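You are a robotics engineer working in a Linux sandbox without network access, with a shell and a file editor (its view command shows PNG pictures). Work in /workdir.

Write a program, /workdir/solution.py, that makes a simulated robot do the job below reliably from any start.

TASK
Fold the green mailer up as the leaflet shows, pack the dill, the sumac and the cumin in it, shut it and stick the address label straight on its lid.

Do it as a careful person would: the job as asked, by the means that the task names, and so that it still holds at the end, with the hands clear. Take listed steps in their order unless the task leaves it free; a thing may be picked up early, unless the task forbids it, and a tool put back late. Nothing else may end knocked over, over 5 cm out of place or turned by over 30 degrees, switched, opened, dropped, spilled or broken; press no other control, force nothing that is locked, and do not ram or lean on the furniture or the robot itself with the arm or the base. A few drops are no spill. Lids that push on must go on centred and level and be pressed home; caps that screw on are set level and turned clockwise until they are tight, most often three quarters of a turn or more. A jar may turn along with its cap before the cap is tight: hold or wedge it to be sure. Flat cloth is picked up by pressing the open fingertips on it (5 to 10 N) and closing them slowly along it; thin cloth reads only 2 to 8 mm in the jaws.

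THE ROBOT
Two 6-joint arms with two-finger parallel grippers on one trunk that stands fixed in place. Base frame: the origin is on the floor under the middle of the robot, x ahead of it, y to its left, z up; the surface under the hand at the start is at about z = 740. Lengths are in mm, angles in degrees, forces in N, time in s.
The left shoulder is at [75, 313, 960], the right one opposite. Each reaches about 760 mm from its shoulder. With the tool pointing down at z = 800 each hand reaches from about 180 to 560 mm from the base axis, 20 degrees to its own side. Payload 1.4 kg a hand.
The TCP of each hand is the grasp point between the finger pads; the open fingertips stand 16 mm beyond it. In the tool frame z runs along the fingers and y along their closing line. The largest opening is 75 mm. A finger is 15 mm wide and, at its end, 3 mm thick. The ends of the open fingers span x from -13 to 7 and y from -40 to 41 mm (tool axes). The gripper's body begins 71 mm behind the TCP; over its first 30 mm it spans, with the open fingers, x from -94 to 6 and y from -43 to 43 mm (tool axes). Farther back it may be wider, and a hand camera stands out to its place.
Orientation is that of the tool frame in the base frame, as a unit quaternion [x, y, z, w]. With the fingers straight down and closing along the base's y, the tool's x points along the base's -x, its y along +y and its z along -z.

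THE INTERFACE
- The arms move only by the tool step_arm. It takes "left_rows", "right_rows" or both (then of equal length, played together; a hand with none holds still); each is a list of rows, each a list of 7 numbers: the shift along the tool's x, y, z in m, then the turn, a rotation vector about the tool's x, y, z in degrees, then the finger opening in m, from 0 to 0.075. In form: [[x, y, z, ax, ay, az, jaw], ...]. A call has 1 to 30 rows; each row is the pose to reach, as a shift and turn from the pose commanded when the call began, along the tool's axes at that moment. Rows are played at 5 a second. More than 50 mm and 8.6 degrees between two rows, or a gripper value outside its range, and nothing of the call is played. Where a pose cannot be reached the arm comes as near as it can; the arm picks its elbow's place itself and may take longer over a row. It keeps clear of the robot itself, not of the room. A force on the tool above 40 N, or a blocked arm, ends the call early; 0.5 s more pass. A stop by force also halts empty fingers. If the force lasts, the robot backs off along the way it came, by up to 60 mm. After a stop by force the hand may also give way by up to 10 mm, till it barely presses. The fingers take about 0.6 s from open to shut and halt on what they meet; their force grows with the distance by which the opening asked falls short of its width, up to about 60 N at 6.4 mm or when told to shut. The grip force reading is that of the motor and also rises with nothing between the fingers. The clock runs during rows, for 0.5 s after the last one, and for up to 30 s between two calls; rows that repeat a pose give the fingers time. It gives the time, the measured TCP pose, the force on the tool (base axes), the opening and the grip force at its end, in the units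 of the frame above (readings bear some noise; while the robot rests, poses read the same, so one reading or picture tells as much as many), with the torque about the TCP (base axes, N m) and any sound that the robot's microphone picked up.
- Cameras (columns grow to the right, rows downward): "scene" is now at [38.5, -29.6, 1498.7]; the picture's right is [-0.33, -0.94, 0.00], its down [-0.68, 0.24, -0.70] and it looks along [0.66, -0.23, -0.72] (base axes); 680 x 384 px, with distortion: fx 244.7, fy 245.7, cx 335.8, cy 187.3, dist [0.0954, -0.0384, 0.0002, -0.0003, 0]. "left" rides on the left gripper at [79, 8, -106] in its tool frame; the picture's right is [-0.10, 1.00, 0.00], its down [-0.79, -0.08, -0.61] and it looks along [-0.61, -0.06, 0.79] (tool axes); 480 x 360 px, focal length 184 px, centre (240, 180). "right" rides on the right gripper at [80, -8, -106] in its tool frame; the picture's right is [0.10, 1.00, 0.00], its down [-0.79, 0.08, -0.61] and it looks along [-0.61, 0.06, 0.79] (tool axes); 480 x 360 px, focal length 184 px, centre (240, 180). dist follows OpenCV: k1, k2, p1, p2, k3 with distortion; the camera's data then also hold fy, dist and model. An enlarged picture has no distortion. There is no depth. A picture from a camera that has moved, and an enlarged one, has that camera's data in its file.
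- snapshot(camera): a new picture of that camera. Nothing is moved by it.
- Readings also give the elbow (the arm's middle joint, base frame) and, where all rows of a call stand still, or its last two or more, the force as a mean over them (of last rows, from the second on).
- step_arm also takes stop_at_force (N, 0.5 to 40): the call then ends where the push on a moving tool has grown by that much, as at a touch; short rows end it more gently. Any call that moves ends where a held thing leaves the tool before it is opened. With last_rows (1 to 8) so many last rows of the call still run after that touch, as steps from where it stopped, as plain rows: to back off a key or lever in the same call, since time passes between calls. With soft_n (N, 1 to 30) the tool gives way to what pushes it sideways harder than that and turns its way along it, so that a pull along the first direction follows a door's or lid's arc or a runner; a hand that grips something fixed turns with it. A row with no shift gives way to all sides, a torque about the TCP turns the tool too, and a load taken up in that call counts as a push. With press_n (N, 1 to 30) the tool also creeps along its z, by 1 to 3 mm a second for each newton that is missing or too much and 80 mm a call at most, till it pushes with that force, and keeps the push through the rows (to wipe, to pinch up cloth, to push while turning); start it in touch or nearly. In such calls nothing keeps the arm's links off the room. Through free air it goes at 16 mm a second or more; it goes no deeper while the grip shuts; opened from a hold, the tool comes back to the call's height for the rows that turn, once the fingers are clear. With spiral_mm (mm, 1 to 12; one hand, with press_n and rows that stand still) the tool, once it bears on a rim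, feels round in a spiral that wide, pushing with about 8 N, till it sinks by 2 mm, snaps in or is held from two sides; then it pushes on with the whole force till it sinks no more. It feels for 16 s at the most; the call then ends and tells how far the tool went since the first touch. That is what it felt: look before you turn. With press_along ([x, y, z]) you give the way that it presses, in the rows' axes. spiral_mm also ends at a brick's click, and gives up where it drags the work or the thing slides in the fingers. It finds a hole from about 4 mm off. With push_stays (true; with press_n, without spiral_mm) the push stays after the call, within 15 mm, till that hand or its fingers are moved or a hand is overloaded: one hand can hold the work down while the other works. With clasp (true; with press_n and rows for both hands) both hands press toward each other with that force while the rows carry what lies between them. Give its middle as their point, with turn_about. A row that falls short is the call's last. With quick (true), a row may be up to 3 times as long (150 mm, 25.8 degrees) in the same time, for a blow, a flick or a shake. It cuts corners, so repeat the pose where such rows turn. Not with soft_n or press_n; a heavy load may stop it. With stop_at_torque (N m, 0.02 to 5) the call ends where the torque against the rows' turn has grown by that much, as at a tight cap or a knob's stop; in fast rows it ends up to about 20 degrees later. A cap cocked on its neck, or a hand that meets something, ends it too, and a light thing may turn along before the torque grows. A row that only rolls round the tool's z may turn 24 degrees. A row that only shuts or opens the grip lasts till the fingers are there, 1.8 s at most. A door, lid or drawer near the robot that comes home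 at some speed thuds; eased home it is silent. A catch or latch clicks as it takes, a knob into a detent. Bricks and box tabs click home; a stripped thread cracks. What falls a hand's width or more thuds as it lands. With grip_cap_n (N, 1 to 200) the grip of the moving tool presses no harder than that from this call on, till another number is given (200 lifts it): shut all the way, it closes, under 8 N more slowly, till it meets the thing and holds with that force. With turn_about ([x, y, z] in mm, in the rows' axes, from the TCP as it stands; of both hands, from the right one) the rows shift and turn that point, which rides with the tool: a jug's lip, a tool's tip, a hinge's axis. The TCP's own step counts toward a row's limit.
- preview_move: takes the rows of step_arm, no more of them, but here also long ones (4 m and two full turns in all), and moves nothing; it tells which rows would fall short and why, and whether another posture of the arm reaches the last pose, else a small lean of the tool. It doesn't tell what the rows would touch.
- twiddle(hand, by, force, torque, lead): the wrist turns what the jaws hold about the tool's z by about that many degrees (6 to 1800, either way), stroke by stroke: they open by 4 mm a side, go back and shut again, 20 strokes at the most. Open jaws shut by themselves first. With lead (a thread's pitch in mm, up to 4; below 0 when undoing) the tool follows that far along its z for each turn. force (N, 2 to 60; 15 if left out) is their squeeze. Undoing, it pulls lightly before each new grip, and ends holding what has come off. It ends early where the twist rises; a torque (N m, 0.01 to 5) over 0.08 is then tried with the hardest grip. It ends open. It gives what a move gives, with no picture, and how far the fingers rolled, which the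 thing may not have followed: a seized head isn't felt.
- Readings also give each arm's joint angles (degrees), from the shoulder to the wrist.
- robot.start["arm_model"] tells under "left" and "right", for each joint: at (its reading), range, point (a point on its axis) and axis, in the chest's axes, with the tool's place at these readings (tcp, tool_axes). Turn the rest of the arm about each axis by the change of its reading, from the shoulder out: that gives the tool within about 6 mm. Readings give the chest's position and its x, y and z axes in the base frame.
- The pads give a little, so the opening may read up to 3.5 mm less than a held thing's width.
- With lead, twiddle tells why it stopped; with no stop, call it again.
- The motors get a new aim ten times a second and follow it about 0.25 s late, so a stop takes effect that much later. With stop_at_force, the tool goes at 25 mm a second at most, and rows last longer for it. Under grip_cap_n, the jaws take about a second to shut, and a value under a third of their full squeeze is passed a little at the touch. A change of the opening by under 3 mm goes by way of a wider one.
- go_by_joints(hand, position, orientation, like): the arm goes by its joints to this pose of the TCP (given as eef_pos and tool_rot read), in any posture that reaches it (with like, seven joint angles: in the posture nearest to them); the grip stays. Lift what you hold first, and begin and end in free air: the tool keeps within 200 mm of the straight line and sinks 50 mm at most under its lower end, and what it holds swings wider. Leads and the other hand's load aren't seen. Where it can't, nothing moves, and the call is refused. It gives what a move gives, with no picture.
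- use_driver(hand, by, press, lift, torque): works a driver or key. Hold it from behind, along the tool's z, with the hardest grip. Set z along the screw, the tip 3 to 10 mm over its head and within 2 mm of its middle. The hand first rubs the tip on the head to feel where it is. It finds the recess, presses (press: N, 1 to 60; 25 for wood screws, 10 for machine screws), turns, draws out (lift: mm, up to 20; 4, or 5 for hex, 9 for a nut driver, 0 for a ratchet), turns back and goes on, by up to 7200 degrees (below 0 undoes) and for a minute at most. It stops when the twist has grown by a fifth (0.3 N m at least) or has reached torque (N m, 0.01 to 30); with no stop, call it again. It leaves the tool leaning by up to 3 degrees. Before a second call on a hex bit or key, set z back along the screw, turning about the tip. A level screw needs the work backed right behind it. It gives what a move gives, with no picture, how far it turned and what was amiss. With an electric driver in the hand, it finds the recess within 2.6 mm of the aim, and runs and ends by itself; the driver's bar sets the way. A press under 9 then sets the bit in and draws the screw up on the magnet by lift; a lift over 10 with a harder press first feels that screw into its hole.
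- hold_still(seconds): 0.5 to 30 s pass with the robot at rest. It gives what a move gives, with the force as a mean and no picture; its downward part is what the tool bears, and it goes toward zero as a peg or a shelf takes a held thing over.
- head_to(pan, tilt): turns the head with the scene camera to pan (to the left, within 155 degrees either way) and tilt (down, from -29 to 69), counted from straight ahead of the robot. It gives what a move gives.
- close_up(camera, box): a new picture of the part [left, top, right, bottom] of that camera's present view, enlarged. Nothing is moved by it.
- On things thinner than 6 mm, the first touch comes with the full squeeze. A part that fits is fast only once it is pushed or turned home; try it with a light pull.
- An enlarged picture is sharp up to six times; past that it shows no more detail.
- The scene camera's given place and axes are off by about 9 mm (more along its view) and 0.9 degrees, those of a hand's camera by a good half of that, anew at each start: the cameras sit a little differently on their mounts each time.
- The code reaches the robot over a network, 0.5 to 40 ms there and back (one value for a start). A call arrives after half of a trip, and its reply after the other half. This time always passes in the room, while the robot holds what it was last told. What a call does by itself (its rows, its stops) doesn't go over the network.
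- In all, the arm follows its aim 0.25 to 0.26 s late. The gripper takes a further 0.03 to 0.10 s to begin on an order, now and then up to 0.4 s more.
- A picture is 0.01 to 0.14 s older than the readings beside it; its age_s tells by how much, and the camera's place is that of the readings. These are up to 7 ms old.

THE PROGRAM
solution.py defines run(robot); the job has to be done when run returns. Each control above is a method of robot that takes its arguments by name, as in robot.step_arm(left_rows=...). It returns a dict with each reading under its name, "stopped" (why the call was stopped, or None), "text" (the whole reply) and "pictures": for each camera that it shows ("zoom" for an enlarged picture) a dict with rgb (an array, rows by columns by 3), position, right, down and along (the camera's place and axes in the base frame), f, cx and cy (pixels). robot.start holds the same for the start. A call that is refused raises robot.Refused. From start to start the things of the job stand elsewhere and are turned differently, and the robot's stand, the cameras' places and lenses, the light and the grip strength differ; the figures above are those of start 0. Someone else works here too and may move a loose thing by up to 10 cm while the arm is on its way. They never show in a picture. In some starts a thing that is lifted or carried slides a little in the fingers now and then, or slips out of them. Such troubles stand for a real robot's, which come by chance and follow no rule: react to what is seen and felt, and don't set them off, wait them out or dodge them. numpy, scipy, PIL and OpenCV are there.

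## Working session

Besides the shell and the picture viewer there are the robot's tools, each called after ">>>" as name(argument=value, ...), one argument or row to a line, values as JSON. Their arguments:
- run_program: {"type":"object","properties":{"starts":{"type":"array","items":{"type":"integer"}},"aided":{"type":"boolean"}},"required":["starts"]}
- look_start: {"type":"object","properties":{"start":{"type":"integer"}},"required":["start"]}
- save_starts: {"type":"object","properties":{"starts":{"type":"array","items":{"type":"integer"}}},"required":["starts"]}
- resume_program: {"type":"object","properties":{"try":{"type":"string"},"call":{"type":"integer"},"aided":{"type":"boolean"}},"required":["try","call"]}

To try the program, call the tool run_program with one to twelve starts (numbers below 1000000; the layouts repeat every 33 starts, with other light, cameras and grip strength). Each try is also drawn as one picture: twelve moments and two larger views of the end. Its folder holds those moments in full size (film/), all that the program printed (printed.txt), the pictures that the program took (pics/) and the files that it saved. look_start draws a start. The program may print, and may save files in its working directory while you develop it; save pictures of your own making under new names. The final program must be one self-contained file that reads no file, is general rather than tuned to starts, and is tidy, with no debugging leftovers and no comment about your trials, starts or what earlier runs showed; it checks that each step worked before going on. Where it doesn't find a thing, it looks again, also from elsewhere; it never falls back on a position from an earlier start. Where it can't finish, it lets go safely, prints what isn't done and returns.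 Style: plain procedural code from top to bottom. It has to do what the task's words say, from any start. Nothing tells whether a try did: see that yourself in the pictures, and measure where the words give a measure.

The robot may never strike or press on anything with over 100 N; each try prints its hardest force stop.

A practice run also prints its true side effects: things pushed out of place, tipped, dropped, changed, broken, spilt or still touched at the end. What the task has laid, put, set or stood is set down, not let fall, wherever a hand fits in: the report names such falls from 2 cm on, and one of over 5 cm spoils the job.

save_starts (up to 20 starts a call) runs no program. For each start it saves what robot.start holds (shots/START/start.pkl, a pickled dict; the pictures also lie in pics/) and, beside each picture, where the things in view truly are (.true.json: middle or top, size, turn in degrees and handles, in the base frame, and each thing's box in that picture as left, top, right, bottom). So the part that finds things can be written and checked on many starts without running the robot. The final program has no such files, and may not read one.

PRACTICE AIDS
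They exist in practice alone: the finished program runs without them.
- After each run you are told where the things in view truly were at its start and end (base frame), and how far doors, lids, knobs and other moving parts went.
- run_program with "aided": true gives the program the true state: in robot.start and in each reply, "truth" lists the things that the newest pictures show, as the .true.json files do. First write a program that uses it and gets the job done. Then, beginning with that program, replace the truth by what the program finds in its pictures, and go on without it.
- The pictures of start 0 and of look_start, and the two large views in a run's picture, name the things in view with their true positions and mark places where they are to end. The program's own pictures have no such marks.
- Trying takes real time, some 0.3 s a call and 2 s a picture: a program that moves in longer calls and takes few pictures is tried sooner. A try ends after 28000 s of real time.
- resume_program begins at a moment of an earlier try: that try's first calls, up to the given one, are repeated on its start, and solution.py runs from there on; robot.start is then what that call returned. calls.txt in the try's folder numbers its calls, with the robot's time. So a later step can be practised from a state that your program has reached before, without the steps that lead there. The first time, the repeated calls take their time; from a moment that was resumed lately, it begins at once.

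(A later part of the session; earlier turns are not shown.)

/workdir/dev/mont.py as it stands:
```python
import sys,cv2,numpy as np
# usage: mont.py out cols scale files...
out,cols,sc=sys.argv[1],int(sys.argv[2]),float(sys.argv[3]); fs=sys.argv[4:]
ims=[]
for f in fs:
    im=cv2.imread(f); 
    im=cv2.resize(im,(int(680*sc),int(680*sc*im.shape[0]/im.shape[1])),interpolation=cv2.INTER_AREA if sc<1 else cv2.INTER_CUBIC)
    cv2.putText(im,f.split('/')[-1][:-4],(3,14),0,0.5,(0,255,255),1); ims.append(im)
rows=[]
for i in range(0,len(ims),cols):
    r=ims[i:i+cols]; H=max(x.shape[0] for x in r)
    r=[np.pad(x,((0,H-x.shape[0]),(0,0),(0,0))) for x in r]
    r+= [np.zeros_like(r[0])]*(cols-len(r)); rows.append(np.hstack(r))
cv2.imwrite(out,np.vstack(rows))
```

```bash
cd /workdir && cat src/p2_see.py src/p3_box.py src/p4_ready.py
```

```text
# ---------------------------------------------------------------- cameras

def project(cam, P):
    d = np.asarray(P, float) - cam["position"]
    depth = np.maximum(d @ cam["along"], 1.0)
    a, b = d @ cam["right"] / depth, d @ cam["down"] / depth
    if "dist" in cam:
        k1, k2, p1, p2, k3 = cam["dist"]
        r = np.minimum(a * a + b * b, 2.5)
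        g = 1 + k1 * r + k2 * r ** 2 + k3 * r ** 3
        a, b = a * g + 2 * p1 * a * b + p2 * (r + 2 * a * a), b * g + p1 * (r + 2 * b * b) + 2 * p2 * a * b
    return np.stack([cam["cx"] + cam["f"] * a, cam["cy"] + cam.get("fy", cam["f"]) * b], -1)


def sample(image, uv):
    uv = (uv - 0.5).astype(np.float32)
    return cv2.remap(image, uv[..., 0], uv[..., 1], cv2.INTER_LINEAR, borderMode=cv2.BORDER_CONSTANT)


def axes_of(cam):
    return np.column_stack([cam["right"], cam["down"], cam["along"]])


def placed(cam, position, axes):
    return dict(cam, position=position, right=axes[:, 0], down=axes[:, 1], along=axes[:, 2])


def shifted(cam, x):
    return placed(cam, cam["position"] + x[:3], turn(*x[3:]) @ axes_of(cam))


def scene_view():
    S["wide"] = S["robot"].snapshot(camera="scene")["pictures"]["scene"]
    return shifted(S["wide"], S["head"])


def scene_zoom(P, radius):
    """An enlarged picture from the head of what lies within radius of the point P."""
    cam = shifted(S["wide"], S["head"])
    height, width = cam["rgb"].shape[:2]
    u, v = project(cam, P)
    down = min(height / 2, radius * cam["f"] / np.linalg.norm(P - cam["position"]))
    across = down * width / height
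    u, v = np.clip(u, across, width - across), np.clip(v, down, height - down)
    reply = S["robot"].close_up(camera="scene", box=[int(u - across), int(v - down), int(u + across), int(v + down)])
    note_picture(reply)
    return shifted(reply["pictures"]["zoom"], S["head"])


def hand_view(hand):
    cam = S["robot"].snapshot(camera=hand)["pictures"][hand]
    return on_hand(hand, cam, joints(hand)), cam


def on_hand(hand, cam, q, cal=None):
    """The hand's camera where the calibration puts it."""
    cal = S["cal"][hand] if cal is None else cal
    p, R = true_chain(hand, q, cal)[:2]
    offset, axes = S["mount"][hand]
    return placed(cam, p + R @ (offset + cal[12:15]), R @ turn(*cal[15:18]) @ axes)


def from_above(cam, z, scale):
    """The picture laid flat at height z: rows run along x and columns along y, from (100, -700) on."""
    x, y = np.meshgrid(np.arange(100, 900, scale), np.arange(-700, 700, scale), indexing="ij")
    return sample(cam["rgb"], project(cam, np.stack([x, y, np.full_like(x, z)], -1).astype(float))).astype(np.float32)


def greenness(rgb):
    return (rgb[..., 1] - rgb[..., 0]) / (rgb[..., 1] + rgb[..., 0] + 10)


# ---------------------------------------------------------------- the flat blank

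CARD = 2.8
HALF_OUTLINE = [
    [(0, -87.5), (5.5, -89), (9.5, -93), (11, -98.5), (89.5, -98.5), (89.5, -96.5), (106, -96), (131, -81),
     (131, -52.5), (127.5, -49)],
    [(131, -47.7), (145.7, -47.7), (145.7, -43.5), (202.5, -40.5), (202.5, -12)],
    [(202.5, 12), (202.5, 40.5), (145.7, 43.5), (145.7, 47.7), (131, 47.7)],
    [(127.5, 49), (131, 52.5), (131, 81.5), (106, 96.5), (96, 96.7)],
    [(94, 104.5), (100, 108), (112, 119), (125, 139), (125, 166), (82.5, 181), (82.5, 188)],
    [(77, 189), (77, 213), (75.3, 221.5), (70.7, 228.3), (64, 232.8), (56, 234.5), (0, 234.5)]]


def blank_polygon():
    half = np.array([p for part in HALF_OUTLINE for p in part], float)
    both = np.vstack([half, half[::-1] * [-1, 1]])
    return np.c_[both, np.zeros(len(both))]


def blank_outline():
    """Points along the blank's rim and their outward normals."""
    points, normals = [], []
    for part in HALF_OUTLINE:
        for a, b in zip(np.array(part[:-1], float), np.array(part[1:], float)):
            count, d = int(np.linalg.norm(b - a) / 5), unit(b - a)
            for k in range(count):
                x, y = a + (b - a) * (k + 0.5) / count
                points += [(x, y, 0), (-x, y, 0)]
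                normals += [(d[1], -d[0], 0), (-d[1], -d[0], 0)]
    return np.array(points), np.array(normals)


def find_rim(cam, place, reach):
    """Looks for the blank's rim within reach pixels of where it is expected.

    Gives the rim points (box frame) that were found, their pixels and the rim's normals in the picture.
    """
    P, N = blank_outline()
    P[:, 2] = np.where(((to_box(cam["position"], place) - P) * N).sum(1) > 0, 0, CARD)
    height, width = cam["rgb"].shape[:2]
    uv = project(cam, to_world(P, place))
    along = project(cam, to_world(P + np.cross(UP, N), place)) - uv
    normal = along[:, ::-1] * [1, -1] / (np.linalg.norm(along, axis=1)[:, None] + 1e-9)
    normal *= np.sign(((project(cam, to_world(P + N, place)) - uv) * normal).sum(1))[:, None]
    s = np.arange(-reach - 5, reach + 5.1, 0.5)
    profile = sample(cam["rgb"].astype(np.float32), uv[:, None] + s[None, :, None] * normal[:, None])
    red, green = profile[..., 0], greenness(profile)
    lit = profile[..., 1] > 45
    if lit.sum() < 200:
        return P[:0], uv[:0], normal[:0]
    table, card = np.percentile(green[lit], [15, 85])
    k = np.arange(10, len(s) - 10)
    fits = (np.maximum(green[:, k - 6], green[:, k - 10]) > table + 0.55 * (card - table))
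    fits &= (green[:, k + 5] < table + 0.3 * (card - table)) & (red[:, k + 5] > 1.3 * red[:, k - 6])
    score = (red[:, k + 2] - red[:, k - 2]) * fits
    best, i = (score * (1 - 0.5 * np.abs(s[k]) / (reach + 1))).argmax(1), np.arange(len(P))
    near = k[best][:, None] + np.arange(-3, 4)
    weight = np.maximum(red[i[:, None], near + 1] - red[i[:, None], near - 1], 0) ** 2 + 1e-6
    found = uv + ((weight * s[near]).sum(1) / weight.sum(1))[:, None] * normal
    ok = (score[i, best] > 8) & (found > 6).all(1) & (found < [width - 6, height - 6]).all(1)
    ok &= (to_world(P, place) - cam["position"]) @ cam["along"] > 30
    return P[ok], found[ok], normal[ok]


def fit_camera(cam, place, reaches):
    """The camera's shift and turn that lay the blank's rim on the picture, and how many points agree."""
    x, agree = np.zeros(6), 0
    for reach in reaches:
        P, found, normal = find_rim(shifted(cam, x), place, reach)
        if len(P) < 20:
            return x, 0

        def misfit(x):
            return ((project(shifted(cam, x), to_world(P, place)) - found) * normal).sum(1)

        prior = np.array([0.03, 0.03, 0.03, 0.1, 0.1, 0.1]) * reach / 25
        x = least_squares(lambda x: np.r_[misfit(x), x * prior], x, loss="cauchy", f_scale=max(0.4, reach / 6)).x
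        agree = (np.abs(misfit(x)) < 1).sum()
    return x, agree


def fit_blank(cam, place, reaches):
    """The place of the flat blank near a guess, and how many rim points agree."""
    place, agree = np.array(place, float), 0
    for reach in reaches:
        P, found, normal = find_rim(cam, place, reach)
        if len(P) < 20:
            return place, 0

        def misfit(x):
            return ((project(cam, to_world(P, x)) - found) * normal).sum(1)

        place = least_squares(misfit, place, loss="cauchy", f_scale=max(0.4, reach / 6)).x
        agree = (np.abs(misfit(place)) < 1).sum()
    return place, agree


def search_blank(cam):
    """The rough place of the flat blank anywhere on the table, and the share of it that looks green."""
    top = from_above(cam, TABLE, 4)
    green = greenness(top)
    table = np.median(green[top[..., 1] > 60])
    mask = ((green > table + 0.16) & (top[..., 1] > 30)).astype(np.float32)
    mask = cv2.copyMakeBorder(mask, 65, 65, 65, 65, cv2.BORDER_CONSTANT)
    best = (-1, None)
    for yaw in range(-180, 180, 4):
        shape = np.zeros((131, 131), np.float32)
        corners = (blank_polygon() @ turn(0, 0, yaw).T)[:, 1::-1] / 4 + 65
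        cv2.fillPoly(shape, [np.round(corners * 16).astype(np.int32)], 1, shift=4)
        weights = (2 * shape - cv2.dilate(shape, np.ones((9, 9)))) / shape.sum()
        _, share, _, (column, row) = cv2.minMaxLoc(cv2.matchTemplate(mask, weights, cv2.TM_CCORR))
        if share > best[0]:
            best = share, np.array([100 + 4.0 * row, -700 + 4.0 * column, yaw])
    return best[1], best[0]


def find_table_edge(cam, near):
    """The table's front edge as x = a + b y, from the step in brightness on the robot's side of the place near."""
    x, y = np.meshgrid(np.arange(150, near[0] - 40, 1.0), np.arange(-280, 281, 10.0) + near[1])
    rgb = sample(cam["rgb"].astype(np.float32), project(cam, np.stack([x, y, np.full_like(x, TABLE)], -1)))
    bright = np.log(cv2.blur(rgb[..., 0], (3, 1)) + 10)
    rise = np.clip(bright[:, 6:] - bright[:, :-6], 0, 0.5) * (bright[:, 6:] > np.percentile(bright[:, -30:], 60) - 0.5)
    best = (-1, None)
    for slope in np.arange(-0.3, 0.301, 0.004):
        columns = np.arange(rise.shape[1]) + np.round(slope * (y[:, :1] - near[1])).astype(int)
        inside = (columns >= 0) & (columns < rise.shape[1])
        score = (np.take_along_axis(rise, np.clip(columns, 0, rise.shape[1] - 1), 1) * inside).mean(0)
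        score = np.convolve(score, [0.2] * 5, "same")
        if score.max() > best[0]:
            best = score.max(), np.array([153 + score.argmax() - slope * near[1], slope])
    return best[1], best[0]


# ---------------------------------------------------------------- calibration of an arm

def fingertips(hand, shots):
    """The pixels of the two open fingertips in the hand's camera."""
    image = np.percentile([cam["rgb"][..., 1] for cam, _, _ in shots], 75, axis=0).astype(np.float32)
    cam, tips = placed(shots[0][0], *S["mount"][hand]), []
    for y in (-38.5, 38.5):
        guess = project(cam, [5, y, TIP])
        along = unit(guess - project(cam, [0, y, 0]))
        across = np.array([-along[1], along[0]])
        s, t = np.meshgrid(np.arange(-30, 22, 0.25), np.arange(-24, 24, 0.25), indexing="ij")
        patch = sample(image, guess + s[..., None] * along + t[..., None] * across)
        dark = patch < (np.percentile(patch[:40], 15) + np.percentile(patch[-60:], 30)) / 2
        labels = cv2.connectedComponents(dark.astype(np.uint8))[1]
        finger = labels == np.bincount(labels[:8][dark[:8]], minlength=2).argmax()
        end = np.nonzero(finger.sum(1) >= 8)[0].max()
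        tips.append(guess + s[end, 0] * along + t[0][finger[end - 4]].mean() * across)
    return np.array(tips)


def fit_arm(hand, shots, tips=None):
    """Fits the arm's calibration to where the blank shows its camera to have been. Gives each shot's misfit."""
    spread = np.r_[[3] * 6, 12, 12, 4, [1] * 3, [4] * 3, [0.5] * 3, [0.4] * 3]
    usual = np.r_[np.zeros(18), 0.4, 0, 0]
    offset, axes = S["mount"][hand]

    def misfits(cal):
        out = []
        for cam, q, seen in shots:
            guess = on_hand(hand, cam, q, cal)
            spin = turn_of(axes_of(seen) @ axes_of(guess).T)
            slip = seen["position"] + 150 * seen["along"] - guess["position"] - 150 * guess["along"]
            out.append(np.r_[slip, 4 * spin])
        return np.array(out)

    def residuals(cal):
        out = np.r_[(misfits(cal) * weights[:, None]).ravel(), 0.7 * (cal - usual) / spread]
        if tips is None:
            return out
        cam = placed(shots[0][0], offset + cal[12:15], turn(*cal[15:18]) @ axes)
        return np.r_[out, 3 * (project(cam, [[5.8, -38.5, 15.3], [5.8, 38.5, 15.3]]) - tips).ravel()]

    cal, weights = S["cal"][hand], np.ones(len(shots))
    for _ in range(2 if tips is None else 5):
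        r = residuals(cal)
        J = np.array([(residuals(cal + 0.01 * e) - r) / 0.01 for e in np.eye(len(cal))]).T
        cal = cal - np.linalg.lstsq(J, r, rcond=None)[0]
        weights = 1 / np.sqrt(1 + (misfits(cal) ** 2).sum(1) / 9)
    S["cal"][hand] = cal
    return np.linalg.norm(misfits(cal), axis=1)


# ---------------------------------------------------------------- the mailer's panels

# For each panel: the panel that it hangs on, a point of the crease in the flat blank, and the crease's direction.
CREASES = {"front": ("base", (0, -46.5), (-1, 0, 0)), "back": ("base", (0, 46.5), (1, 0, 0)),
           "lid": ("back", (0, 99), (1, 0, 0)), "tuck": ("lid", (0, 188), (1, 0, 0))}
for _hand, _side in ((LEFT, -1), (RIGHT, 1)):
    for _name, _parent, _x in (("front ear", "front", 89.5), ("back ear", "back", 89.5), ("outer", "base", 93),
                               ("top", _hand + " outer", 145.7), ("inner", _hand + " top", 152.8), ("wing", "lid", 81.7)):
        CREASES[_hand + " " + _name] = (_parent, (_side * _x, 0), (0, -_side, 0))


def panel(fold, name):
    """Shift and turn that take a panel from the flat blank to where these crease angles put it."""
    if name == "base":
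        return np.zeros(3), np.eye(3)
    parent, (x, y), axis = CREASES[name]
    p, R = panel(fold, parent)
    Q, o = turn(*np.multiply(axis, fold.get(name, 0))), np.array([x, y, CARD / 2])
    return p + R @ (o - Q @ o), R @ Q


def on(fold, name, P):
    p, R = panel(fold, name)
    return p + np.asarray(P, float) @ R.T


# ---------------------------------------------------------------- getting ready

SIDE = {LEFT: -1, RIGHT: 1}
SQUARE = turn(0, 0, -90)
SURVEY = [(0, 10, 0, 60, 30, 120), (-45, 20, -10, 40, -10, 90), (-90, 0, -15, 0, 0, 70), (-130, 15, -10, -50, 0, 80),
          (-90, 45, 0, 30, 10, 90), (-90, 55, -10, -40, 60, 90), (-45, 0, -30, 0, 40, 80), (0, 0, -35, 40, 20, 80),
          (0, 35, 0, 120, 40, 80), (20, 20, -20, 100, 120, 70), (50, 15, 0, 60, 80, 80), (0, 0, 15, 40, -40, 70)]


def own_axes(hand, camera, lean_out=0, lean_y=0):
    """Tool axes in the box frame, given as for the right hand and mirrored for the left."""
    return grip_axes(camera if hand == RIGHT else 180 - camera, SIDE[hand] * lean_out, lean_y)


def parked(hand, jaw=75):
    return np.array([290, -SIDE[hand] * 400, 930.0]), SQUARE @ own_axes(hand, -40), jaw, np.zeros(3)


def settle(hand):
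    """Sends the arm by its joints to its aim, so that the commanded pose is known exactly."""
    p, R = command(hand, S["aim"][hand])
    S["reply"] = S["robot"].go_by_joints(hand=hand, position=p.tolist(),
                                         orientation=Rotation.from_matrix(R).as_quat().tolist())
    S["sent"][hand] = p, R


def wake_up():
    start = S["robot"].start
    S.update(reply=start, head=np.zeros(6), box=np.array([400, 0, -90.0]),
             model={}, cal={}, mount={}, sent={}, aim={}, q={}, lead={}, bias={}, fold={})
    for hand in HANDS:
        S["model"][hand] = arm_model(start, hand)
        S["cal"][hand] = np.r_[np.zeros(18), 0.4, 0, 0]
        (p, R), cam = reading(hand), start["pictures"][hand]
        S["mount"][hand] = R.T @ (cam["position"] - p), R.T @ axes_of(cam)
        take_over(hand, 75)
    S["reply"] = S["robot"].head_to(pan=0, tilt=62)
    move(step=45, left=[parked(LEFT)], right=[parked(RIGHT)])
    for hand in HANDS:
        settle(hand)


def find_flat_blank():
    cam = scene_view()
    place, share = search_blank(cam)
    if share < 0.4:
        raise Trouble("the flat mailer was not found")
    S["box"] = fit_blank(cam, place, (8, 4, 3))[0]
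    zoom = scene_zoom(to_world([0, 60, 0]), 200)
    S["box"] = fit_blank(zoom, S["box"], (20, 10, 5, 3))[0]
    return zoom


def survey():
    """Finds the blank, and sets the head's camera right by the blank's known size."""
    zoom = find_flat_blank()
    S["head"] = S["head"] + fit_camera(zoom, S["box"], (6, 4, 3))[0]
    S["edge"] = find_table_edge(shifted(S["wide"], S["head"]), S["box"])[0]
    note_frame()


def calibration_shot(hand, shots):
    cam, raw = hand_view(hand)
    x, agree = fit_camera(cam, S["box"], (40, 25, 12, 6, 3, 3) if len(shots) < 4 else (18, 10, 5, 3))
    if agree > 60:
        shots.append((raw, joints(hand), shifted(cam, x)))
        fit_arm(hand, shots)


def finish_calibration(hand, shots):
    misfit = fit_arm(hand, shots, fingertips(hand, shots))
    log(hand, len(misfit), misfit.mean(), misfit.max(), S["cal"][hand][12:15])


def calibrate_arms():
    """Each hand looks at the blank from many sides, which shows where its readings are off."""
    middle = np.array([np.clip(S["box"][0], 385, 430), np.clip(S["box"][1], -60, 60), -90])
    for hand in HANDS:
        shots = []
        for camera, lean_out, lean_y, x, y, z in SURVEY:
            aim = pose([SIDE[hand] * x, y, z], own_axes(hand, camera, lean_out, lean_y), 75, place=middle)
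            if solve(hand, aim[0], aim[1], S["q"][hand])[1] < 1:
                move(step=45, **{hand: [aim, aim]})
                calibration_shot(hand, shots)
        finish_calibration(hand, shots)
        move(step=45, **{hand: [parked(hand)]})
```

```bash
cd /workdir && cat src/p5_fold.py; cat dev/l.sh dev/build.py
```

```text
# ---------------------------------------------------------------- folding

STOP = 136  # the creases of the walls go no farther


def fingertip(P, Q, push=(0, 0, 0), place=None):
    """An aim that puts the lowest corner of the shut fingertips at the height of P."""
    corners = np.array([(x, y, 0) for x in (-7, 5) for y in (-3, 3)]) @ Q.T
    return pose(np.asarray(P, float) - corners[:, 2].min() * UP, Q, 0, push, place)


def drag_aim(hand, place, z, push):
    P = to_world([SIDE[hand] * 122, 0, z], place)
    Q = own_axes(hand, 0, 12, -np.clip((P[0] - 390) / 8, 0, 22))
    return fingertip([0, 0, z], Q, SQUARE.T @ push, [P[0], P[1], -90])


def drag(goal):
    """Slides the blank over the table with both hands' fingertips pressed on its side walls."""
    held, none, down = S["box"], np.zeros(3), -10 * UP
    travel(**{hand: [drag_aim(hand, held, z, none) for z in (110, 14)] for hand in HANDS})
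    move(step=6, **{hand: [drag_aim(hand, held, CARD, none), drag_aim(hand, held, CARD, down)] for hand in HANDS})
    for _ in range(4):
        error, path = goal - S["box"], {}
        if (np.abs(error) < [3, 10, 2]).all():
            break
        for hand in HANDS:
            way = drag_aim(hand, held + error, CARD, none)[0] - drag_aim(hand, held, CARD, none)[0]
            pull = 2.5 * way / max(np.linalg.norm(way), 12)
            path[hand] = [drag_aim(hand, held + error * t, CARD, down + pull) for t in (0, 0.33, 0.67, 1, 1)]
        move(step=10, **path)
        held, S["box"] = held + error, goal
        locate()
        log("dragged", S["box"] - goal)
    feet = {hand: np.r_[where(hand)[0][:2], S["aim"][hand][0][2]] for hand in HANDS}
    move(step=25, **{hand: [(feet[hand] + z * UP, S["aim"][hand][1], 0, push) for z, push in ((0, down), (4, none), (60, none))]
                     for hand in HANDS})
    locate()
    rq("off", *HANDS)


def edge_at(y):
    return S["edge"][0] + S["edge"][1] * y


def square_blank():
    """Lays the blank square to the robot, with its front wall over the table's edge."""
    y = np.clip(S["box"][1], -40, 40)
    goal = np.array([max(min(edge_at(y) + 68, 345), edge_at(y) + 25), y, -90 - np.degrees(S["edge"][1])])
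    log("edge", S["edge"], "goal", goal)
    drag(goal)


def peak_for(rest):
    """How far a crease has to be bent and held to stay at rest."""
    return 18 + rest / 0.66


def lever_aim(angle, loaded, x=-52):
    """The left hand's slanted finger under the tuck flap, with the back wall at that angle."""
    fold = {"back": angle, "lid": loaded * np.interp(angle, [0, 25, 100], [0, 11, 6])}
    P = on(fold, "tuck", [x, 200, -5 - 18 * max(0, cos(angle + 14))])
    far = np.clip((to_world(P)[0] - 545) / 2.5, 0, 16)
    return pose(P, grip_axes(-90, -55, -far), 0, 1.5 * loaded * panel(fold, "tuck")[1][:, 2])


def lever_lid(start, peak, seconds=4):
    """Bends the back wall to peak by the tuck flap, lets it spring back and draws the finger out."""
    move(step=18, left=[lever_aim(angle, 1) for angle in np.linspace(start, peak, 9)])
    wait(seconds)
    rq("peak", *HANDS); peek(); scene_zoom(to_world([0, 50, 20]), 50); angs()
    low = 0.66 * (peak - 18) - 10
    move(step=25, left=[lever_aim(angle, 0) for angle in np.linspace(peak, low, 6)] + [lever_aim(low, 0, -150)])


def raise_lid():
    """Tips the blank over the table's edge, gets a finger under the tuck flap and lifts the back wall by it."""
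    edge = edge_at(S["box"][1]) - S["box"][0]
    spot, press = np.array([25, max(edge - 22, -91), CARD]), grip_axes(0, 5, 18 if S["box"][0] < 330 else 0)
    beside = lever_aim(16, 0, -150)
    travel(right=[fingertip(spot + z * UP, press) for z in (60, 10)],
           left=[(beside[0] + 70 * UP, *beside[1:]), beside])
    trim(RIGHT)
    move(step=2.5, right=[fingertip(spot, press), fingertip(spot + [0, 1, -0.38 * (edge - spot[1])], press)])
    rq("tipped", RIGHT)
    move(step=25, left=[lever_aim(16, 0)])
    move(step=5, right=[fingertip(spot + 14 * UP, press)])
    spot, pin = np.array([55, max(5, edge + 48), CARD]), grip_axes(0, 33, 0)
    move(right=[fingertip(spot + z * UP, pin) for z in (55, 25)])
    move(step=5, right=[fingertip(spot, pin), fingertip(spot, pin, -18 * UP)])
    locate()
    rq("pinned", *HANDS)
    lever_lid(20, 80)
    move(step=20, right=[fingertip(spot, pin), fingertip(spot + [20, -10, 60], pin)])
    locate()
    rq("raised", *HANDS)


def working_place():
    y = np.clip(S["box"][1], -40, 40)
    return np.array([max(372, edge_at(y) + 50), y, -90])


def move_back():
    drag(working_place())


def wall_grip(x, tilt, angle, jaw, lean, push=(0, 0, 0), out=0):
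    """A hand on the front wall, which stands at angle to the table while the base is tipped back by tilt."""
    crease = np.array([x, 46.5 - 93 * cos(tilt), CARD / 2 + 93 * sin(tilt)])
    Q = turn(90 - angle, 0, 0) @ grip_axes(0 if lean > 0 else 180, lean)
    return pose(crease + 24 * np.array([0, -cos(angle), sin(angle)]) - out * Q[:, 2], Q, jaw, push)


def raise_front():
    """Presses the lid down, which lifts the front wall off the table, takes that wall and folds it up."""
    tilt, press = S["fold"]["back"], own_axes(LEFT, -20, 20, -15)
    lid = [fingertip(on({"back": angle}, "lid", [-25, 128, CARD + gap]), press)
           for angle, gap in ((tilt, 60), (tilt, 14), *((a, 1) for a in np.linspace(tilt, 0, 5)))]
    travel(left=lid[:2], right=[pose([120, -70, 190], grip_axes(0, 10, -20), 70)])
    move(step=10, left=lid[2:] + [fingertip([-25, 128, CARD], press, -8 * UP)])
    rq("pressed", LEFT); peek()
    start = max(tilt, 56)
    grip = wall_grip(40, tilt, tilt, 70, 5)[0], wall_grip(40, tilt, start, 70, 5)[1], 70, np.zeros(3)
    travel(right=[(grip[0] - 55 * grip[1][:, 2], *grip[1:])])
    move(step=15, right=[grip])
    move(right=[changed(RIGHT, jaw=jaw) for jaw in (50, 30, 15, 0, 0)])
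    rq("gripped", *HANDS); peek()
    move(step=25, left=[fingertip([-25, 128, CARD], press), fingertip([-60, 120, 60], press), fingertip([-190, 60, 110], press)])
    move(step=10, right=[wall_grip(40, tilt * (1 - t), start + (80 - start) * t, 0, 5, -5 * t * UP) for t in np.linspace(0.1, 1, 6)])
    rq("down", RIGHT)
    move(right=[wall_grip(40, 0, angle, 0, 5, -9 * UP) for angle in (85, 95, 105, 110)])
    wait(3)
    rq("over", RIGHT); peek()
    move(right=[wall_grip(40, 0, angle, 0, 5, -4 * UP) for angle in (100, 85, 75)])
    move(right=[wall_grip(40, 0, 75, jaw, 5) for jaw in (30, 60)] + [wall_grip(40, 0, 75, 60, 5, out=45)])
    locate()
    rq("let", RIGHT)


def touching(P, normal, Q, push=0):
    """An aim that brings the shut fingertips against a panel at its point P and pushes along the normal."""
    corners = np.array([(x, y, 0) for x in (-7, 5) for y in (-3, 3)]) @ Q.T
    return pose(P - (corners @ normal).max() * normal, Q, 0, push * normal)


def crease_front():
    """The left hand pins the base while the right lays the front wall far over it."""
    spot, pin, Q = np.array([-35, 16, CARD]), own_axes(LEFT, -90, 30, -8), own_axes(RIGHT, 0, 30, -8)

    def aim(angle, push, gap=0):
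        fold = {"front": angle}
        return touching(on(fold, "front", [30, -87, -gap]), panel(fold, "front")[1][:, 2], Q, push)

    start, peak = S["fold"]["front"], STOP + 6
    behind = aim(start, 0, 22)
    travel(left=[fingertip(spot + z * UP, pin) for z in (90, 14)], right=[(behind[0] + 70 * UP, *behind[1:]), behind])
    move(step=5, left=[fingertip(spot, pin), fingertip(spot, pin, -19 * UP)])
    rq("pinned", *HANDS)
    move(step=10, right=[aim(a, np.interp(a, [start, 110], [0, 5.5])) for a in np.linspace(start, peak, 10)])
    wait(4)
    rq("creased", *HANDS); peek()
    move(step=15, right=[aim(a, 0) for a in np.linspace(peak, 80, 5)] + [aim(80, 0, 10)])
    move(step=25, left=[fingertip(spot + d, pin) for d in ([0, 0, 0], [0, 0, 65], [-150, -20, 110])],
         right=[changed(RIGHT, d) for d in ([0, 0, 0], [20, 0, 70], [120, 20, 90])])
    locate()
    rq("let", *HANDS)


def crease_back():
    """The right hand holds the right flap down while the left lays the lid far over the base."""
    Q, start = grip_axes(-90), S["fold"]["back"] - 10
    beside = lever_aim(start, 0, -150)
    travel(right=[pose([182, 15, z], Q, 34) for z in (110, 16)], left=[(beside[0] + 30 * UP, *beside[1:]), beside])
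    move(step=6, right=[pose([182, 15, CARD], Q, 34), pose([182, 15, CARD], Q, 34, -21 * UP)])
    move(step=25, left=[lever_aim(start, 0)])
    rq("held", *HANDS)
    lever_lid(start + 5, STOP + 5, 8)
    see("back")
    tip, R = S["aim"][LEFT][:2]
    move(step=35, right=[pose(P, Q, 34) for P in ([182, 15, CARD], [185, 0, 60], [185, -50, 110])],
         left=[changed(LEFT, [-50, 0, 0]), changed(LEFT, [-50, -60, -10]), pose([-185, -50, 110], own_axes(LEFT, -60, 20, -10), 0)])
    locate()
    rq("let", *HANDS); see("back")


def front_grip(hand, jaw, x=60, z=26, push=0):
    """A hand astride the upright front wall."""
    return pose([SIDE[hand] * x, -46.5, z], own_axes(hand, 0, 28, 1 if "left top" in S["fold"] and S["fold"]["left top"] > 45 else -2), jaw, -push * UP)


def hold_front(hand, x=60, z=26):
    """Takes the front wall and presses the mailer on the table with it."""
    travel(**{hand: [front_grip(hand, 45, x + 25, 100), front_grip(hand, 45, x + 12, 62)]})
    move(step=15, **{hand: [front_grip(hand, 45, x, z)]})
    trim(hand)
    move(**{hand: [front_grip(hand, jaw, x, z) for jaw in (25, 10, 0, 0)] + [front_grip(hand, 0, x, z, 10)]})
    locate()
    rq("hold", hand)


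def let_go(hand):
    move(**{hand: [changed(hand, push=(0, 0, 0))] + [changed(hand, jaw=jaw, push=(0, 0, 0)) for jaw in (20, 40, 40)]})
    move(step=25, **{hand: [changed(hand, [SIDE[hand] * x, 0, z]) for x, z in ((15, 50), (80, 80))]})


# How the pushing hand is held (camera, lean outward, lean to the lid) as an ear turns from -10 to 150 degrees.
EAR_TOOL = {"back": [(-90, 38, 8), (-90, 42, -5), (-85, 42, -24), (-40, 37, -27), (-5, 33, -24), (0, 28, -24)],
            "front": [(10, 22, -18), (10, 28, -15), (0, 32, -14), (0, 36, -8), (0, 38, 0), (0, 38, 0)]}


def ear_aim(hand, wall, angle, push=0, gap=0):
    name = f"{hand} {wall} ear"
    fold = {wall: S["fold"][wall], name: angle}
    tool = [np.interp(angle, np.linspace(-10, 150, 6), column) for column in np.transpose(EAR_TOOL[wall])]
    P = on(fold, name, [SIDE[hand] * 118, 62 if wall == "back" else -60, -gap])
    return touching(P, panel(fold, name)[1][:, 2], own_axes(hand, *tool), push)


def fold_ear(hand, wall):
    start, peak = S["fold"].get(f"{hand} {wall} ear", 0), 158 if wall == "back" else 138
    behind = ear_aim(hand, wall, start, gap=20)
    out = to_world([SIDE[hand], 0, 0]) - to_world([0, 0, 0])
    travel(**{hand: [(behind[0] + 45 * out + z * UP, *behind[1:]) for z in (80, 10)] + [behind]})
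    trim(hand)
    rq("behind", hand)
    move(step=10, **{hand: [ear_aim(hand, wall, a, 1.5) for a in np.linspace(start, 86, 6)]})
    rq("half", hand); peek()
    move(step=10, **{hand: [ear_aim(hand, wall, a, 1.5) for a in np.linspace(86, peak, 6)[1:]]})
    wait(3)
    rq("peak", *HANDS); peek()
    move(step=20, **{hand: [ear_aim(hand, wall, a) for a in np.linspace(peak, 70, 4)]})
    move(step=30, **{hand: [changed(hand, [SIDE[hand] * x, 0, z]) for x, z in ((30, 10), (70, 80))]})
    locate()
    rq("let", hand)


def other(hand):
    return LEFT if hand == RIGHT else RIGHT


def fold_ears(hand):
    hold_front(other(hand))
    for wall in ("back", "front"):
        fold_ear(hand, wall)


def left_ears():
    fold_ears(LEFT)
    let_go(RIGHT)
    locate()


def right_ears():
    fold_ears(RIGHT)


def end_grip(hand, jaw, y=7, z=7, lean=0, push=0):
    """A hand astride the mailer's end."""
    return pose([SIDE[hand] * 89.5, y, z], own_axes(hand, -90, lean, -33), jaw, -push * UP)


def hold_ears():
    """Takes both ears of the right end in one pinch and draws them down, which stands both walls upright."""
    hand = RIGHT
    travel(right=[end_grip(hand, 40, -25, 100), end_grip(hand, 40, 8, 55)])
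    move(step=15, right=[end_grip(hand, 40, 20, 26)])
    trim(hand)
    move(right=[end_grip(hand, jaw, 20, 26) for jaw in (20, 8, 0, 0, 0)], grip_cap_n=5)
    rq("one", hand); see("back")
    move(step=4, right=[end_grip(hand, 0, 12, 14), end_grip(hand, 0, 10, 10)])
    rq("drawn", hand); see("back")
    move(right=[end_grip(hand, 25, 10, 10), end_grip(hand, 25, 8, 16)])
    trim(hand)
    see("back")
    move(right=[end_grip(hand, jaw, 8, 16) for jaw in (8, 0, 0, 0)])
    rq("both", hand); see("back")
    move(step=3, right=[end_grip(hand, 0, 5, 8), end_grip(hand, 0, 5, 7)])
    rq("drawn", hand); see("back")
    move(right=[end_grip(hand, 0, 5, 7, push=4)] * 2, grip_cap_n=200)
    let_go(LEFT)
    locate()
    rq("held", hand); see("back", "front")


def side_aim(hand, P, lean, jaw, push=(0, 0)):
    """The hand at a side wall with the tip of its upper finger at P, which is given as (outward, up)."""
    Q = own_axes(hand, -90, lean, -np.interp(lean, [0, 37, 50], [24, 22, 10]))
    across = Q[:, 1] * np.sign(Q[0, 1]) * SIDE[hand]
    return pose([SIDE[hand] * P[0], -12, P[1]] + across * jaw / 2, Q, jaw, [SIDE[hand] * push[0], 0, push[1]])


def flap_aim(hand, angle, load):
    """The upper finger under the straight side flap, which stands at angle."""
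    P = np.array([93, 1.4]) + 96 * np.array([cos(angle), sin(angle)]) + 4 * np.array([sin(angle), -cos(angle)])
    P[1] = max(P[1], 6)
    return side_aim(hand, P, 50, np.interp(angle, [20, 75], [0, 56]), load * np.array([-sin(angle), cos(angle)]))


def roll_aim(hand, roll, load):
    """The upper finger on the inner wall, rolled over by that angle, and the lower one beside the outer wall."""
    fold = {"right outer": 90, "right top": min(roll, 90), "right inner": max(roll - 90, 0)}
    P = on(fold, "right inner", [189, 0, -np.interp(roll, [0, 40], [2, 0])])[::2]
    knots = [0, 30, 60, 90, 120, 150, 180]
    lean, jaw = (np.interp(roll, knots, v) for v in ([50, 50, 46, 37, 21, 6, 0], [56, 62, 67, 60, 46, 29, 9]))
    return side_aim(hand, P, lean, jaw, load * np.array([-max(cos(roll), 0), -sin(roll)]))


def raised(aim, height):
    return (aim[0] + height * UP, *aim[1:])


def roll_side(hand):
    holder, height = other(hand), 60
    tip, R = S["aim"][holder][:2]
    grip = (tip, R, 0, np.zeros(3))
    tilt = turn(*to_world([0, -3 * SIDE[holder], 0]) - to_world([0, 0, 0]))
    move(step=20, **{holder: [grip, raised(grip, height + 3)]})
    travel(**{hand: [raised(side_aim(hand, P, lean, 0), height) for P, lean in (((215, 60), 40), ((228, 15), 50), ((228, -14), 50))]})
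    rq("lifted", *HANDS)
    move(step=15, **{hand: [raised(flap_aim(hand, 0, 0), height - 20)]})
    move(step=10, **{holder: [(tip + height * UP, tilt @ R, 0, np.zeros(3))], hand: [raised(flap_aim(hand, 12, 1.5), height)]})
    rq("under", *HANDS); peek((SIDE[hand] * 100, 0, 60), 130)
    steps = list(zip(np.linspace(20, 90, 8), height * np.array([1, 1, 0.8, 0.6, 0.4, 0.2, 0.05, 0])))
    move(step=12, **{hand: [raised(flap_aim(hand, a, 1.5), z) for a, z in steps],
                     holder: [(tip + z * UP, tilt @ R, 0, -4 * UP * (z == 0)) for a, z in steps]})
    locate()
    rq("up", *HANDS); see("back", "front")
    move(step=6, **{hand: [roll_aim(hand, r, 3.2) for r in np.linspace(0, 180, 19)]})
    rq("rolled", *HANDS); peek((SIDE[hand] * 80, 0, 40), 90)
    for _ in range(2):
        move(step=2, **{hand: [changed(hand, [0, 0, -4])]})
        rq("press", hand); peek((SIDE[hand] * 80, 0, 40), 90)
    move(**{hand: [changed(hand, jaw=jaw, push=(0, 0, 0)) for jaw in (12, 20, 30)]})
    rq("open", hand); peek((SIDE[hand] * 80, 0, 40), 90); see("back", "front")


def roll_left():
    roll_side(LEFT)


def leave_end(hand):
    """Opens the fingers and lifts them off the mailer's end."""
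    move(**{hand: [changed(hand, jaw=jaw, push=(0, 0, 0)) for jaw in (10, 20, 30, 30)]})
    move(step=25, **{hand: [changed(hand, d) for d in ([0, -22, 55], [SIDE[hand] * 40, -35, 85])]})


def change_hands():
    locate()
    move(step=8, left=[end_grip(LEFT, 30, -4, 14)])
    trim(LEFT)
    move(left=[end_grip(LEFT, jaw, -4, 14) for jaw in (20, 10, 0, 0)])
    leave_end(RIGHT)
    locate()
    rq("changed", *HANDS); see("back", "front")


def roll_right():
    roll_side(RIGHT)


def free_box():
    leave_end(RIGHT)
    leave_end(LEFT)
    travel(left=[parked(LEFT)], right=[parked(RIGHT)])
    locate()
    peek(); see("back", "front", "left inner", "right inner"); log(true_angles())
#!/bin/bash
# l.sh [from-mark] [cols] [scale]: logs of the last run's tries, montage of their pictures
cd /workdir; date; n=$(ls runs | tail -1 | cut -d_ -f1)
for d in runs/${n}_*; do echo "##### $d"; python3 - "$d" "$1" <<'P'
import re,sys
s=open(sys.argv[1]+'/log.txt').read()
if sys.argv[2] and 'MARK '+sys.argv[2] in s: s=s[s.index('=== MARK '+sys.argv[2]):]
s=re.sub(r'\n {4,}',' | ',s); s=re.sub(r' +',' ',s).replace('[ ','[').replace(' ]',']'); s=re.sub(r'(\d)\.(?=[ \]])',r'\1',s).replace('-0 ','0 ').replace('-0]','0]')
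print('\n'.join(l[:600] for l in s.split('\n')))
P
done
fs=$(for d in runs/${n}_*; do ls $d/pics/*.png | grep -v -E '/000_' | grep -E "${PAT:-zoom}" | tail -${N:-4}; done); [ -n "$fs" ] && python3 dev/mont.py /tmp/m.png ${2:-4} ${3:-0.6} $fs
"""build.py stage1,stage2,... [run folder prefix:mark]  -> solution.py (dev build)"""
import sys,glob,pickle,py_compile,os
os.chdir('/workdir')
src=''.join(open(f).read() for f in sorted(glob.glob('src/p[0-8]*.py')))+open('src/aids.py').read()
if os.path.exists('src/x.py'): src+='\n\n'+open('src/x.py').read()
res=None
if len(sys.argv)>2:
    d,m=sys.argv[2].split(':'); d=sorted(glob.glob('runs/%s*'%d))[-1]; res=pickle.load(open('%s/mark_%s.pkl'%(d,m),'rb'))
    print('resume try',d.split('/')[1],'call',res[0])
st=sys.argv[1]
if '..' in st or st=='all':
    ns={}; exec(src,ns); names=[f.__name__ for f in ns['STEPS']]
    out=[]
    for s in st.split(','):
        if s=='all': out+=names
        elif '..' in s:
            a,b=s.split('..'); out+=names[names.index(a) if a else 0:names.index(b)+1 if b else None]
        else: out.append(s)
    st=','.join(out)
src+='\n\ndef run(robot):\n    dev_run(robot, [%s], %r)\n'%(st,res)
open('solution.py','w').write(src); py_compile.compile('solution.py'); os.system('date')
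```

>>> resume_program(
  try="046_start27",
  call=273,
  aided=true,
)

```text
start 27: the program ran to its end; ended at 603 s after 124 calls; force stops 0; side effects: none; picture: runs/053_start27/film.png
truly, at the start (base frame, mm): green mailer middle [412.0, 40.0, 741.0], turned -95.0 degrees; dill middle [583.0, 469.0, 759.0], turned 109.0 degrees; green mailer inside top [416.0, 40.0, 743.0], turned -95.0 degrees; sumac middle [503.0, 441.0, 759.0], turned 109.0 degrees; cumin middle [422.0, 414.0, 759.0], turned 109.0 degrees; address label middle [474.0, -328.0, 815.0], turned -94.0 degrees; label feeder middle [521.0, -331.0, 777.0], turned -94.0 degrees; green mailer right inner wall middle [397.0, -138.0, 741.0], turned to 0.0 degrees (shut 90.0, open 0.0); green mailer right wall top middle [399.0, -109.0, 741.0], turned to -0.0 degrees (shut 90.0, open 0.0); white parcel board middle [503.0, 441.0, 744.0], turned 109.0 degrees; green mailer right outer wall middle [402.0, -79.0, 741.0], turned to -0.0 degrees (shut 90.0, open 0.0); green mailer right front ear middle [332.0, -63.0, 741.0], turned to -0.0 degrees (shut 90.0, open 0.0); green mailer right back ear middle [474.0, -75.0, 741.0], turned to 0.0 degrees (shut 90.0, open 0.0)
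truly, at the end (base frame, mm): green mailer middle [416.0, 51.0, 741.0], turned -76.0 degrees; dill middle [431.0, 10.0, 754.0], turned 44.0 degrees; sumac middle [419.0, 51.0, 754.0], turned 45.0 degrees; cumin middle [409.0, 98.0, 754.0], turned 46.0 degrees; address label middle [474.0, -328.0, 815.0], turned -94.0 degrees; green mailer left lid wing middle [393.0, 130.0, 806.0], turned to 87.7 degrees (shut 90.0, open 0.0); green mailer left wall top middle [394.0, 138.0, 795.0], turned to 82.2 degrees (shut 90.0, open 0.0); green mailer left outer wall middle [393.0, 142.0, 768.0], turned to 89.5 degrees (shut 90.0, open 0.0); green mailer left inner wall middle [395.0, 135.0, 770.0], turned to 97.0 degrees (shut 90.0, open 0.0); green mailer right lid wing middle [433.0, -30.0, 806.0], turned to 87.7 degrees (shut 90.0, open 0.0); green mailer right wall top middle [438.0, -37.0, 795.0], turned to 80.4 degrees (shut 90.0, open 0.0); green mailer right front ear middle [412.0, -43.0, 766.0], turned to 89.4 degrees (shut 90.0, open 0.0); green mailer right outer wall middle [439.0, -40.0, 768.0], turned to 89.6 degrees (shut 90.0, open 0.0); green mailer right inner wall middle [437.0, -33.0, 770.0], turned to 98.8 degrees (shut 90.0, open 0.0); green mailer tuck flap middle [369.0, 39.0, 838.0], turned to 59.6 degrees (shut 90.0, open 0.0); green mailer lid middle [424.0, 53.0, 821.0], turned to 52.6 degrees (shut 90.0, open 0.0)
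truly, parts that move: green mailer right inner wall turns from 90 (shut) to 0 (open) degrees: 0 at the start, 0 to 98.8 on the way, 98.8 at the end; green mailer right wall top turns from 90 (shut) to 0 (open) degrees: -0 at the start, -0 to 80.4 on the way, 80.4 at the end; green mailer right outer wall turns from 90 (shut) to 0 (open) degrees: -0 at the start, -0 to 89.6 on the way, 89.6 at the end; green mailer right front ear turns from 90 (shut) to 0 (open) degrees: -0 at the start, -0 to 89.4 on the way, 89.4 at the end; green mailer right back ear turns from 90 (shut) to 0 (open) degrees: 0 at the start, 0 to 0 on the way, 0 at the end; green mailer left wall top turns from 90 (shut) to 0 (open) degrees: 82.3 at the start, 82.2 to 82.3 on the way, 82.2 at the end; green mailer left outer wall turns from 90 (shut) to 0 (open) degrees: 89.4 at the start, 89.4 to 89.5 on the way, 89.5 at the end; green mailer left lid wing turns from 90 (shut) to 0 (open) degrees: 0.1 at the start, 0.1 to 152.2 on the way, 87.7 at the end
```

```bash
cd /workdir && N=9 dev/l.sh "" 3 0.7 | sed 's/op2\.[0-9] g5[0-9]//g; s/| off\[[-0-9 ]*\]//g' | cut -c1-260 | sed '/MARK fold_tuck/,/MARK left_wing/{/ let /!d}'
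```

```text
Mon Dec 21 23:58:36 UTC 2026
##### runs/053_start27
#281 t470 lid held L[-65 36 86] e[-1 -5 0] F[-1 0 6]  R[-14 41 182] e[1 0 0] F[-3 5 1] | riw=99 rwt=80 row=90 rfe=89 rbe=89 liw=97 lwt=82 lfe=89 low=90 lbe=89 bw=88 fw=86 lid=11 box[394 31 -85] off[0 -5 1] 
#283 t472 bend 24 6.0 L[-65 43 87] e[-1 2 2] F[-1 -5 2] r[3 0 0]  R[-13 11 177] e[4 -5 -3] F[-1 9 0] | lid=14 tuck=13 box[400 29 -87] z2 tilt1 | z2 tilt1
#285 t473 bend 30 4.7 L[-65 41 86] e[-1 0 0] F[-2 -4 2] r[3 0 0]  R[-13 7 173] e[3 4 1] F[-1 7 3] | bw=90 tuck=16
#287 t474 bend 36 5.3 L[-65 41 86] e[-1 0 0] F[-2 -5 0] r[3 0 0]  R[-15 4 169] e[2 6 3] F[0 8 6] r[3 0 0] | tuck=22
#289 t475 bend 46 6.0 L[-65 41 86] e[-1 0 0] F[-2 -6 0] r[3 0 0]  R[-15 0 165] e[1 4 2] F[0 6 6] | tuck=32
#291 t476 bend 62 6.4 L[-65 41 85] e[-1 0 0] F[0 -7 1] r[3 0 0]  R[-15 -4 156] e[2 3 2] F[0 6 6] | tuck=53
#293 t477 bend 78 6.4 L[-65 41 86] e[-1 0 0] F[0 -2 1] r[3 0 0]  R[-17 -5 145] e[-1 5 3] F[0 1 7] | tuck=74
#295 t478 bend 98 6.7 L[-65 40 86] e[-1 -1 0] F[0 -2 0] r[2 0 0]  R[-16 -3 135] e[0 7 3] F[2 -2 5] | tuck=97
#297 t480 bend 120 6.6 L[-64 40 86] e[0 0 1] F[1 3 4]  R[-16 -3 121] e[0 1 1] F[0 -3 4] | lid=12 tuck=117 off[1 2 0] 
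#299 t481 bend 132 6.3 L[-64 40 86] e[0 -1 1] F[1 3 4]  R[-16 2 116] e[-1 0 1] F[3 -8 2] | tuck=127 off[1 3 1]  
#305 t491 let L[-177 -25 115] e[3 -1 0] F[-1 3 0] op40.2 g0 R[158 -46 172] e[3 -5 -2] F[-1 4 0] | lid=-3 tuck=72 box[403 30 -86]
#337 t524 let L[-106 -52 111] e[-3 -5 -2] F[2 3 0] op39.8 g0 R[181 -16 116] e[0 -2 1] F[1 3 0] op40.4 g0 | bw=90 rwg=87
#367 t555 let L[-180 -20 114] e[1 0 -1] F[0 1 0] op39.5 g0 R[108 -52 112] e[3 -5 -1] F[-1 3 0] op39.6 g0 | bw=90 lwg=86
#373 t564 ready L[-25 42 143] e[0 -5 -4] F[0 2 11] R[180 -26 137] e[0 -6 2] F[-1 2 -1] op39.6 g0 | lid=3 tuck=84
#375 t566 lid L[-26 19 140] e[-1 -5 -6] F[1 3 8] R[180 -26 137] e[0 -6 2] F[0 2 -2] op39.6 g0 | bw=92 lid=15 tuck=80
#377 t568 lid L[-26 -5 128] e[-1 -2 -6] F[1 2 7] R[180 -26 137] e[0 -6 2] F[-1 2 -1] op39.6 g0 | lid=33 tuck=75
#379 t570 lid L[-24 -25 113] e[1 0 -3] F[-1 0 4] R[180 -26 137] e[0 -6 2] F[-1 1 0] op39.6 g0 | lid=48 tuck=72
#385 t577 tucked L[-25 -21 109] e[0 3 -7] F[0 0 3] R[35 -23 86] e[0 9 4] F[3 -6 1] r[3 1 0] | tuck=88 box[424 40 -74] off[-6 23 12] 
#387 t579 in L[-24 -35 92] e[1 2 -4] F[0 0 4] R[34 -28 70] e[-1 10 4] F[1 -1 3] r[3 1 0] | lwg=88 lid=61 rwg=88 tuck=83 off[-7 24 12] 
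#389 t581 away L[-24 -35 91] e[1 2 -5] F[-1 1 3] R[182 -21 112] e[2 -1 -3] F[0 -3 0] op40.1 g0 | tuck=72 off[-7 24 12] 
#392 t588 home L[-23 -45 54] e[2 1 -3] F[-2 0 9] R[183 -24 112] e[3 -4 -3] F[1 -2 0] op40.1 g0 | fw=90 lid=86 tuck=41 off[-7 24 12] 
#394 t593 free L[-172 -19 112] e[1 -6 -3] F[1 4 1] op40.1 g0 R[185 -81 112] e[3 -5 -3] F[-1 -2 1] op40.1 g0 | tuck=60 box[424 46 -76]
{'riw': 98.8, 'rwt': 80.4, 'row': 89.6, 'rfe': 89.4, 'rbe': 89.3, 'liw': 97.0, 'lwt': 82.2, 'lfe': 89.4, 'low': 89.5, 'lbe': 89.3, 'bw': 91.5, 'fw': 90.4, 'lwg': 87.7, 'lid': 85.8, 'rwg': 87.7, 'tuck': 59.6}
{'riw': 98.8, 'rwt': 80.4, 'row': 89.6, 'rfe': 89.4, 'rbe': 89.3, 'liw': 97.0, 'lwt': 82.2, 'lfe': 89.4, 'low': 89.5, 'lbe': 89.3, 'bw': 91.5, 'fw': 90.4, 'lwg': 87.7, 'lid': 85.8, 'rwg': 87.7, 'tuck': 59.6}
=== MARK shut 397 t603
```

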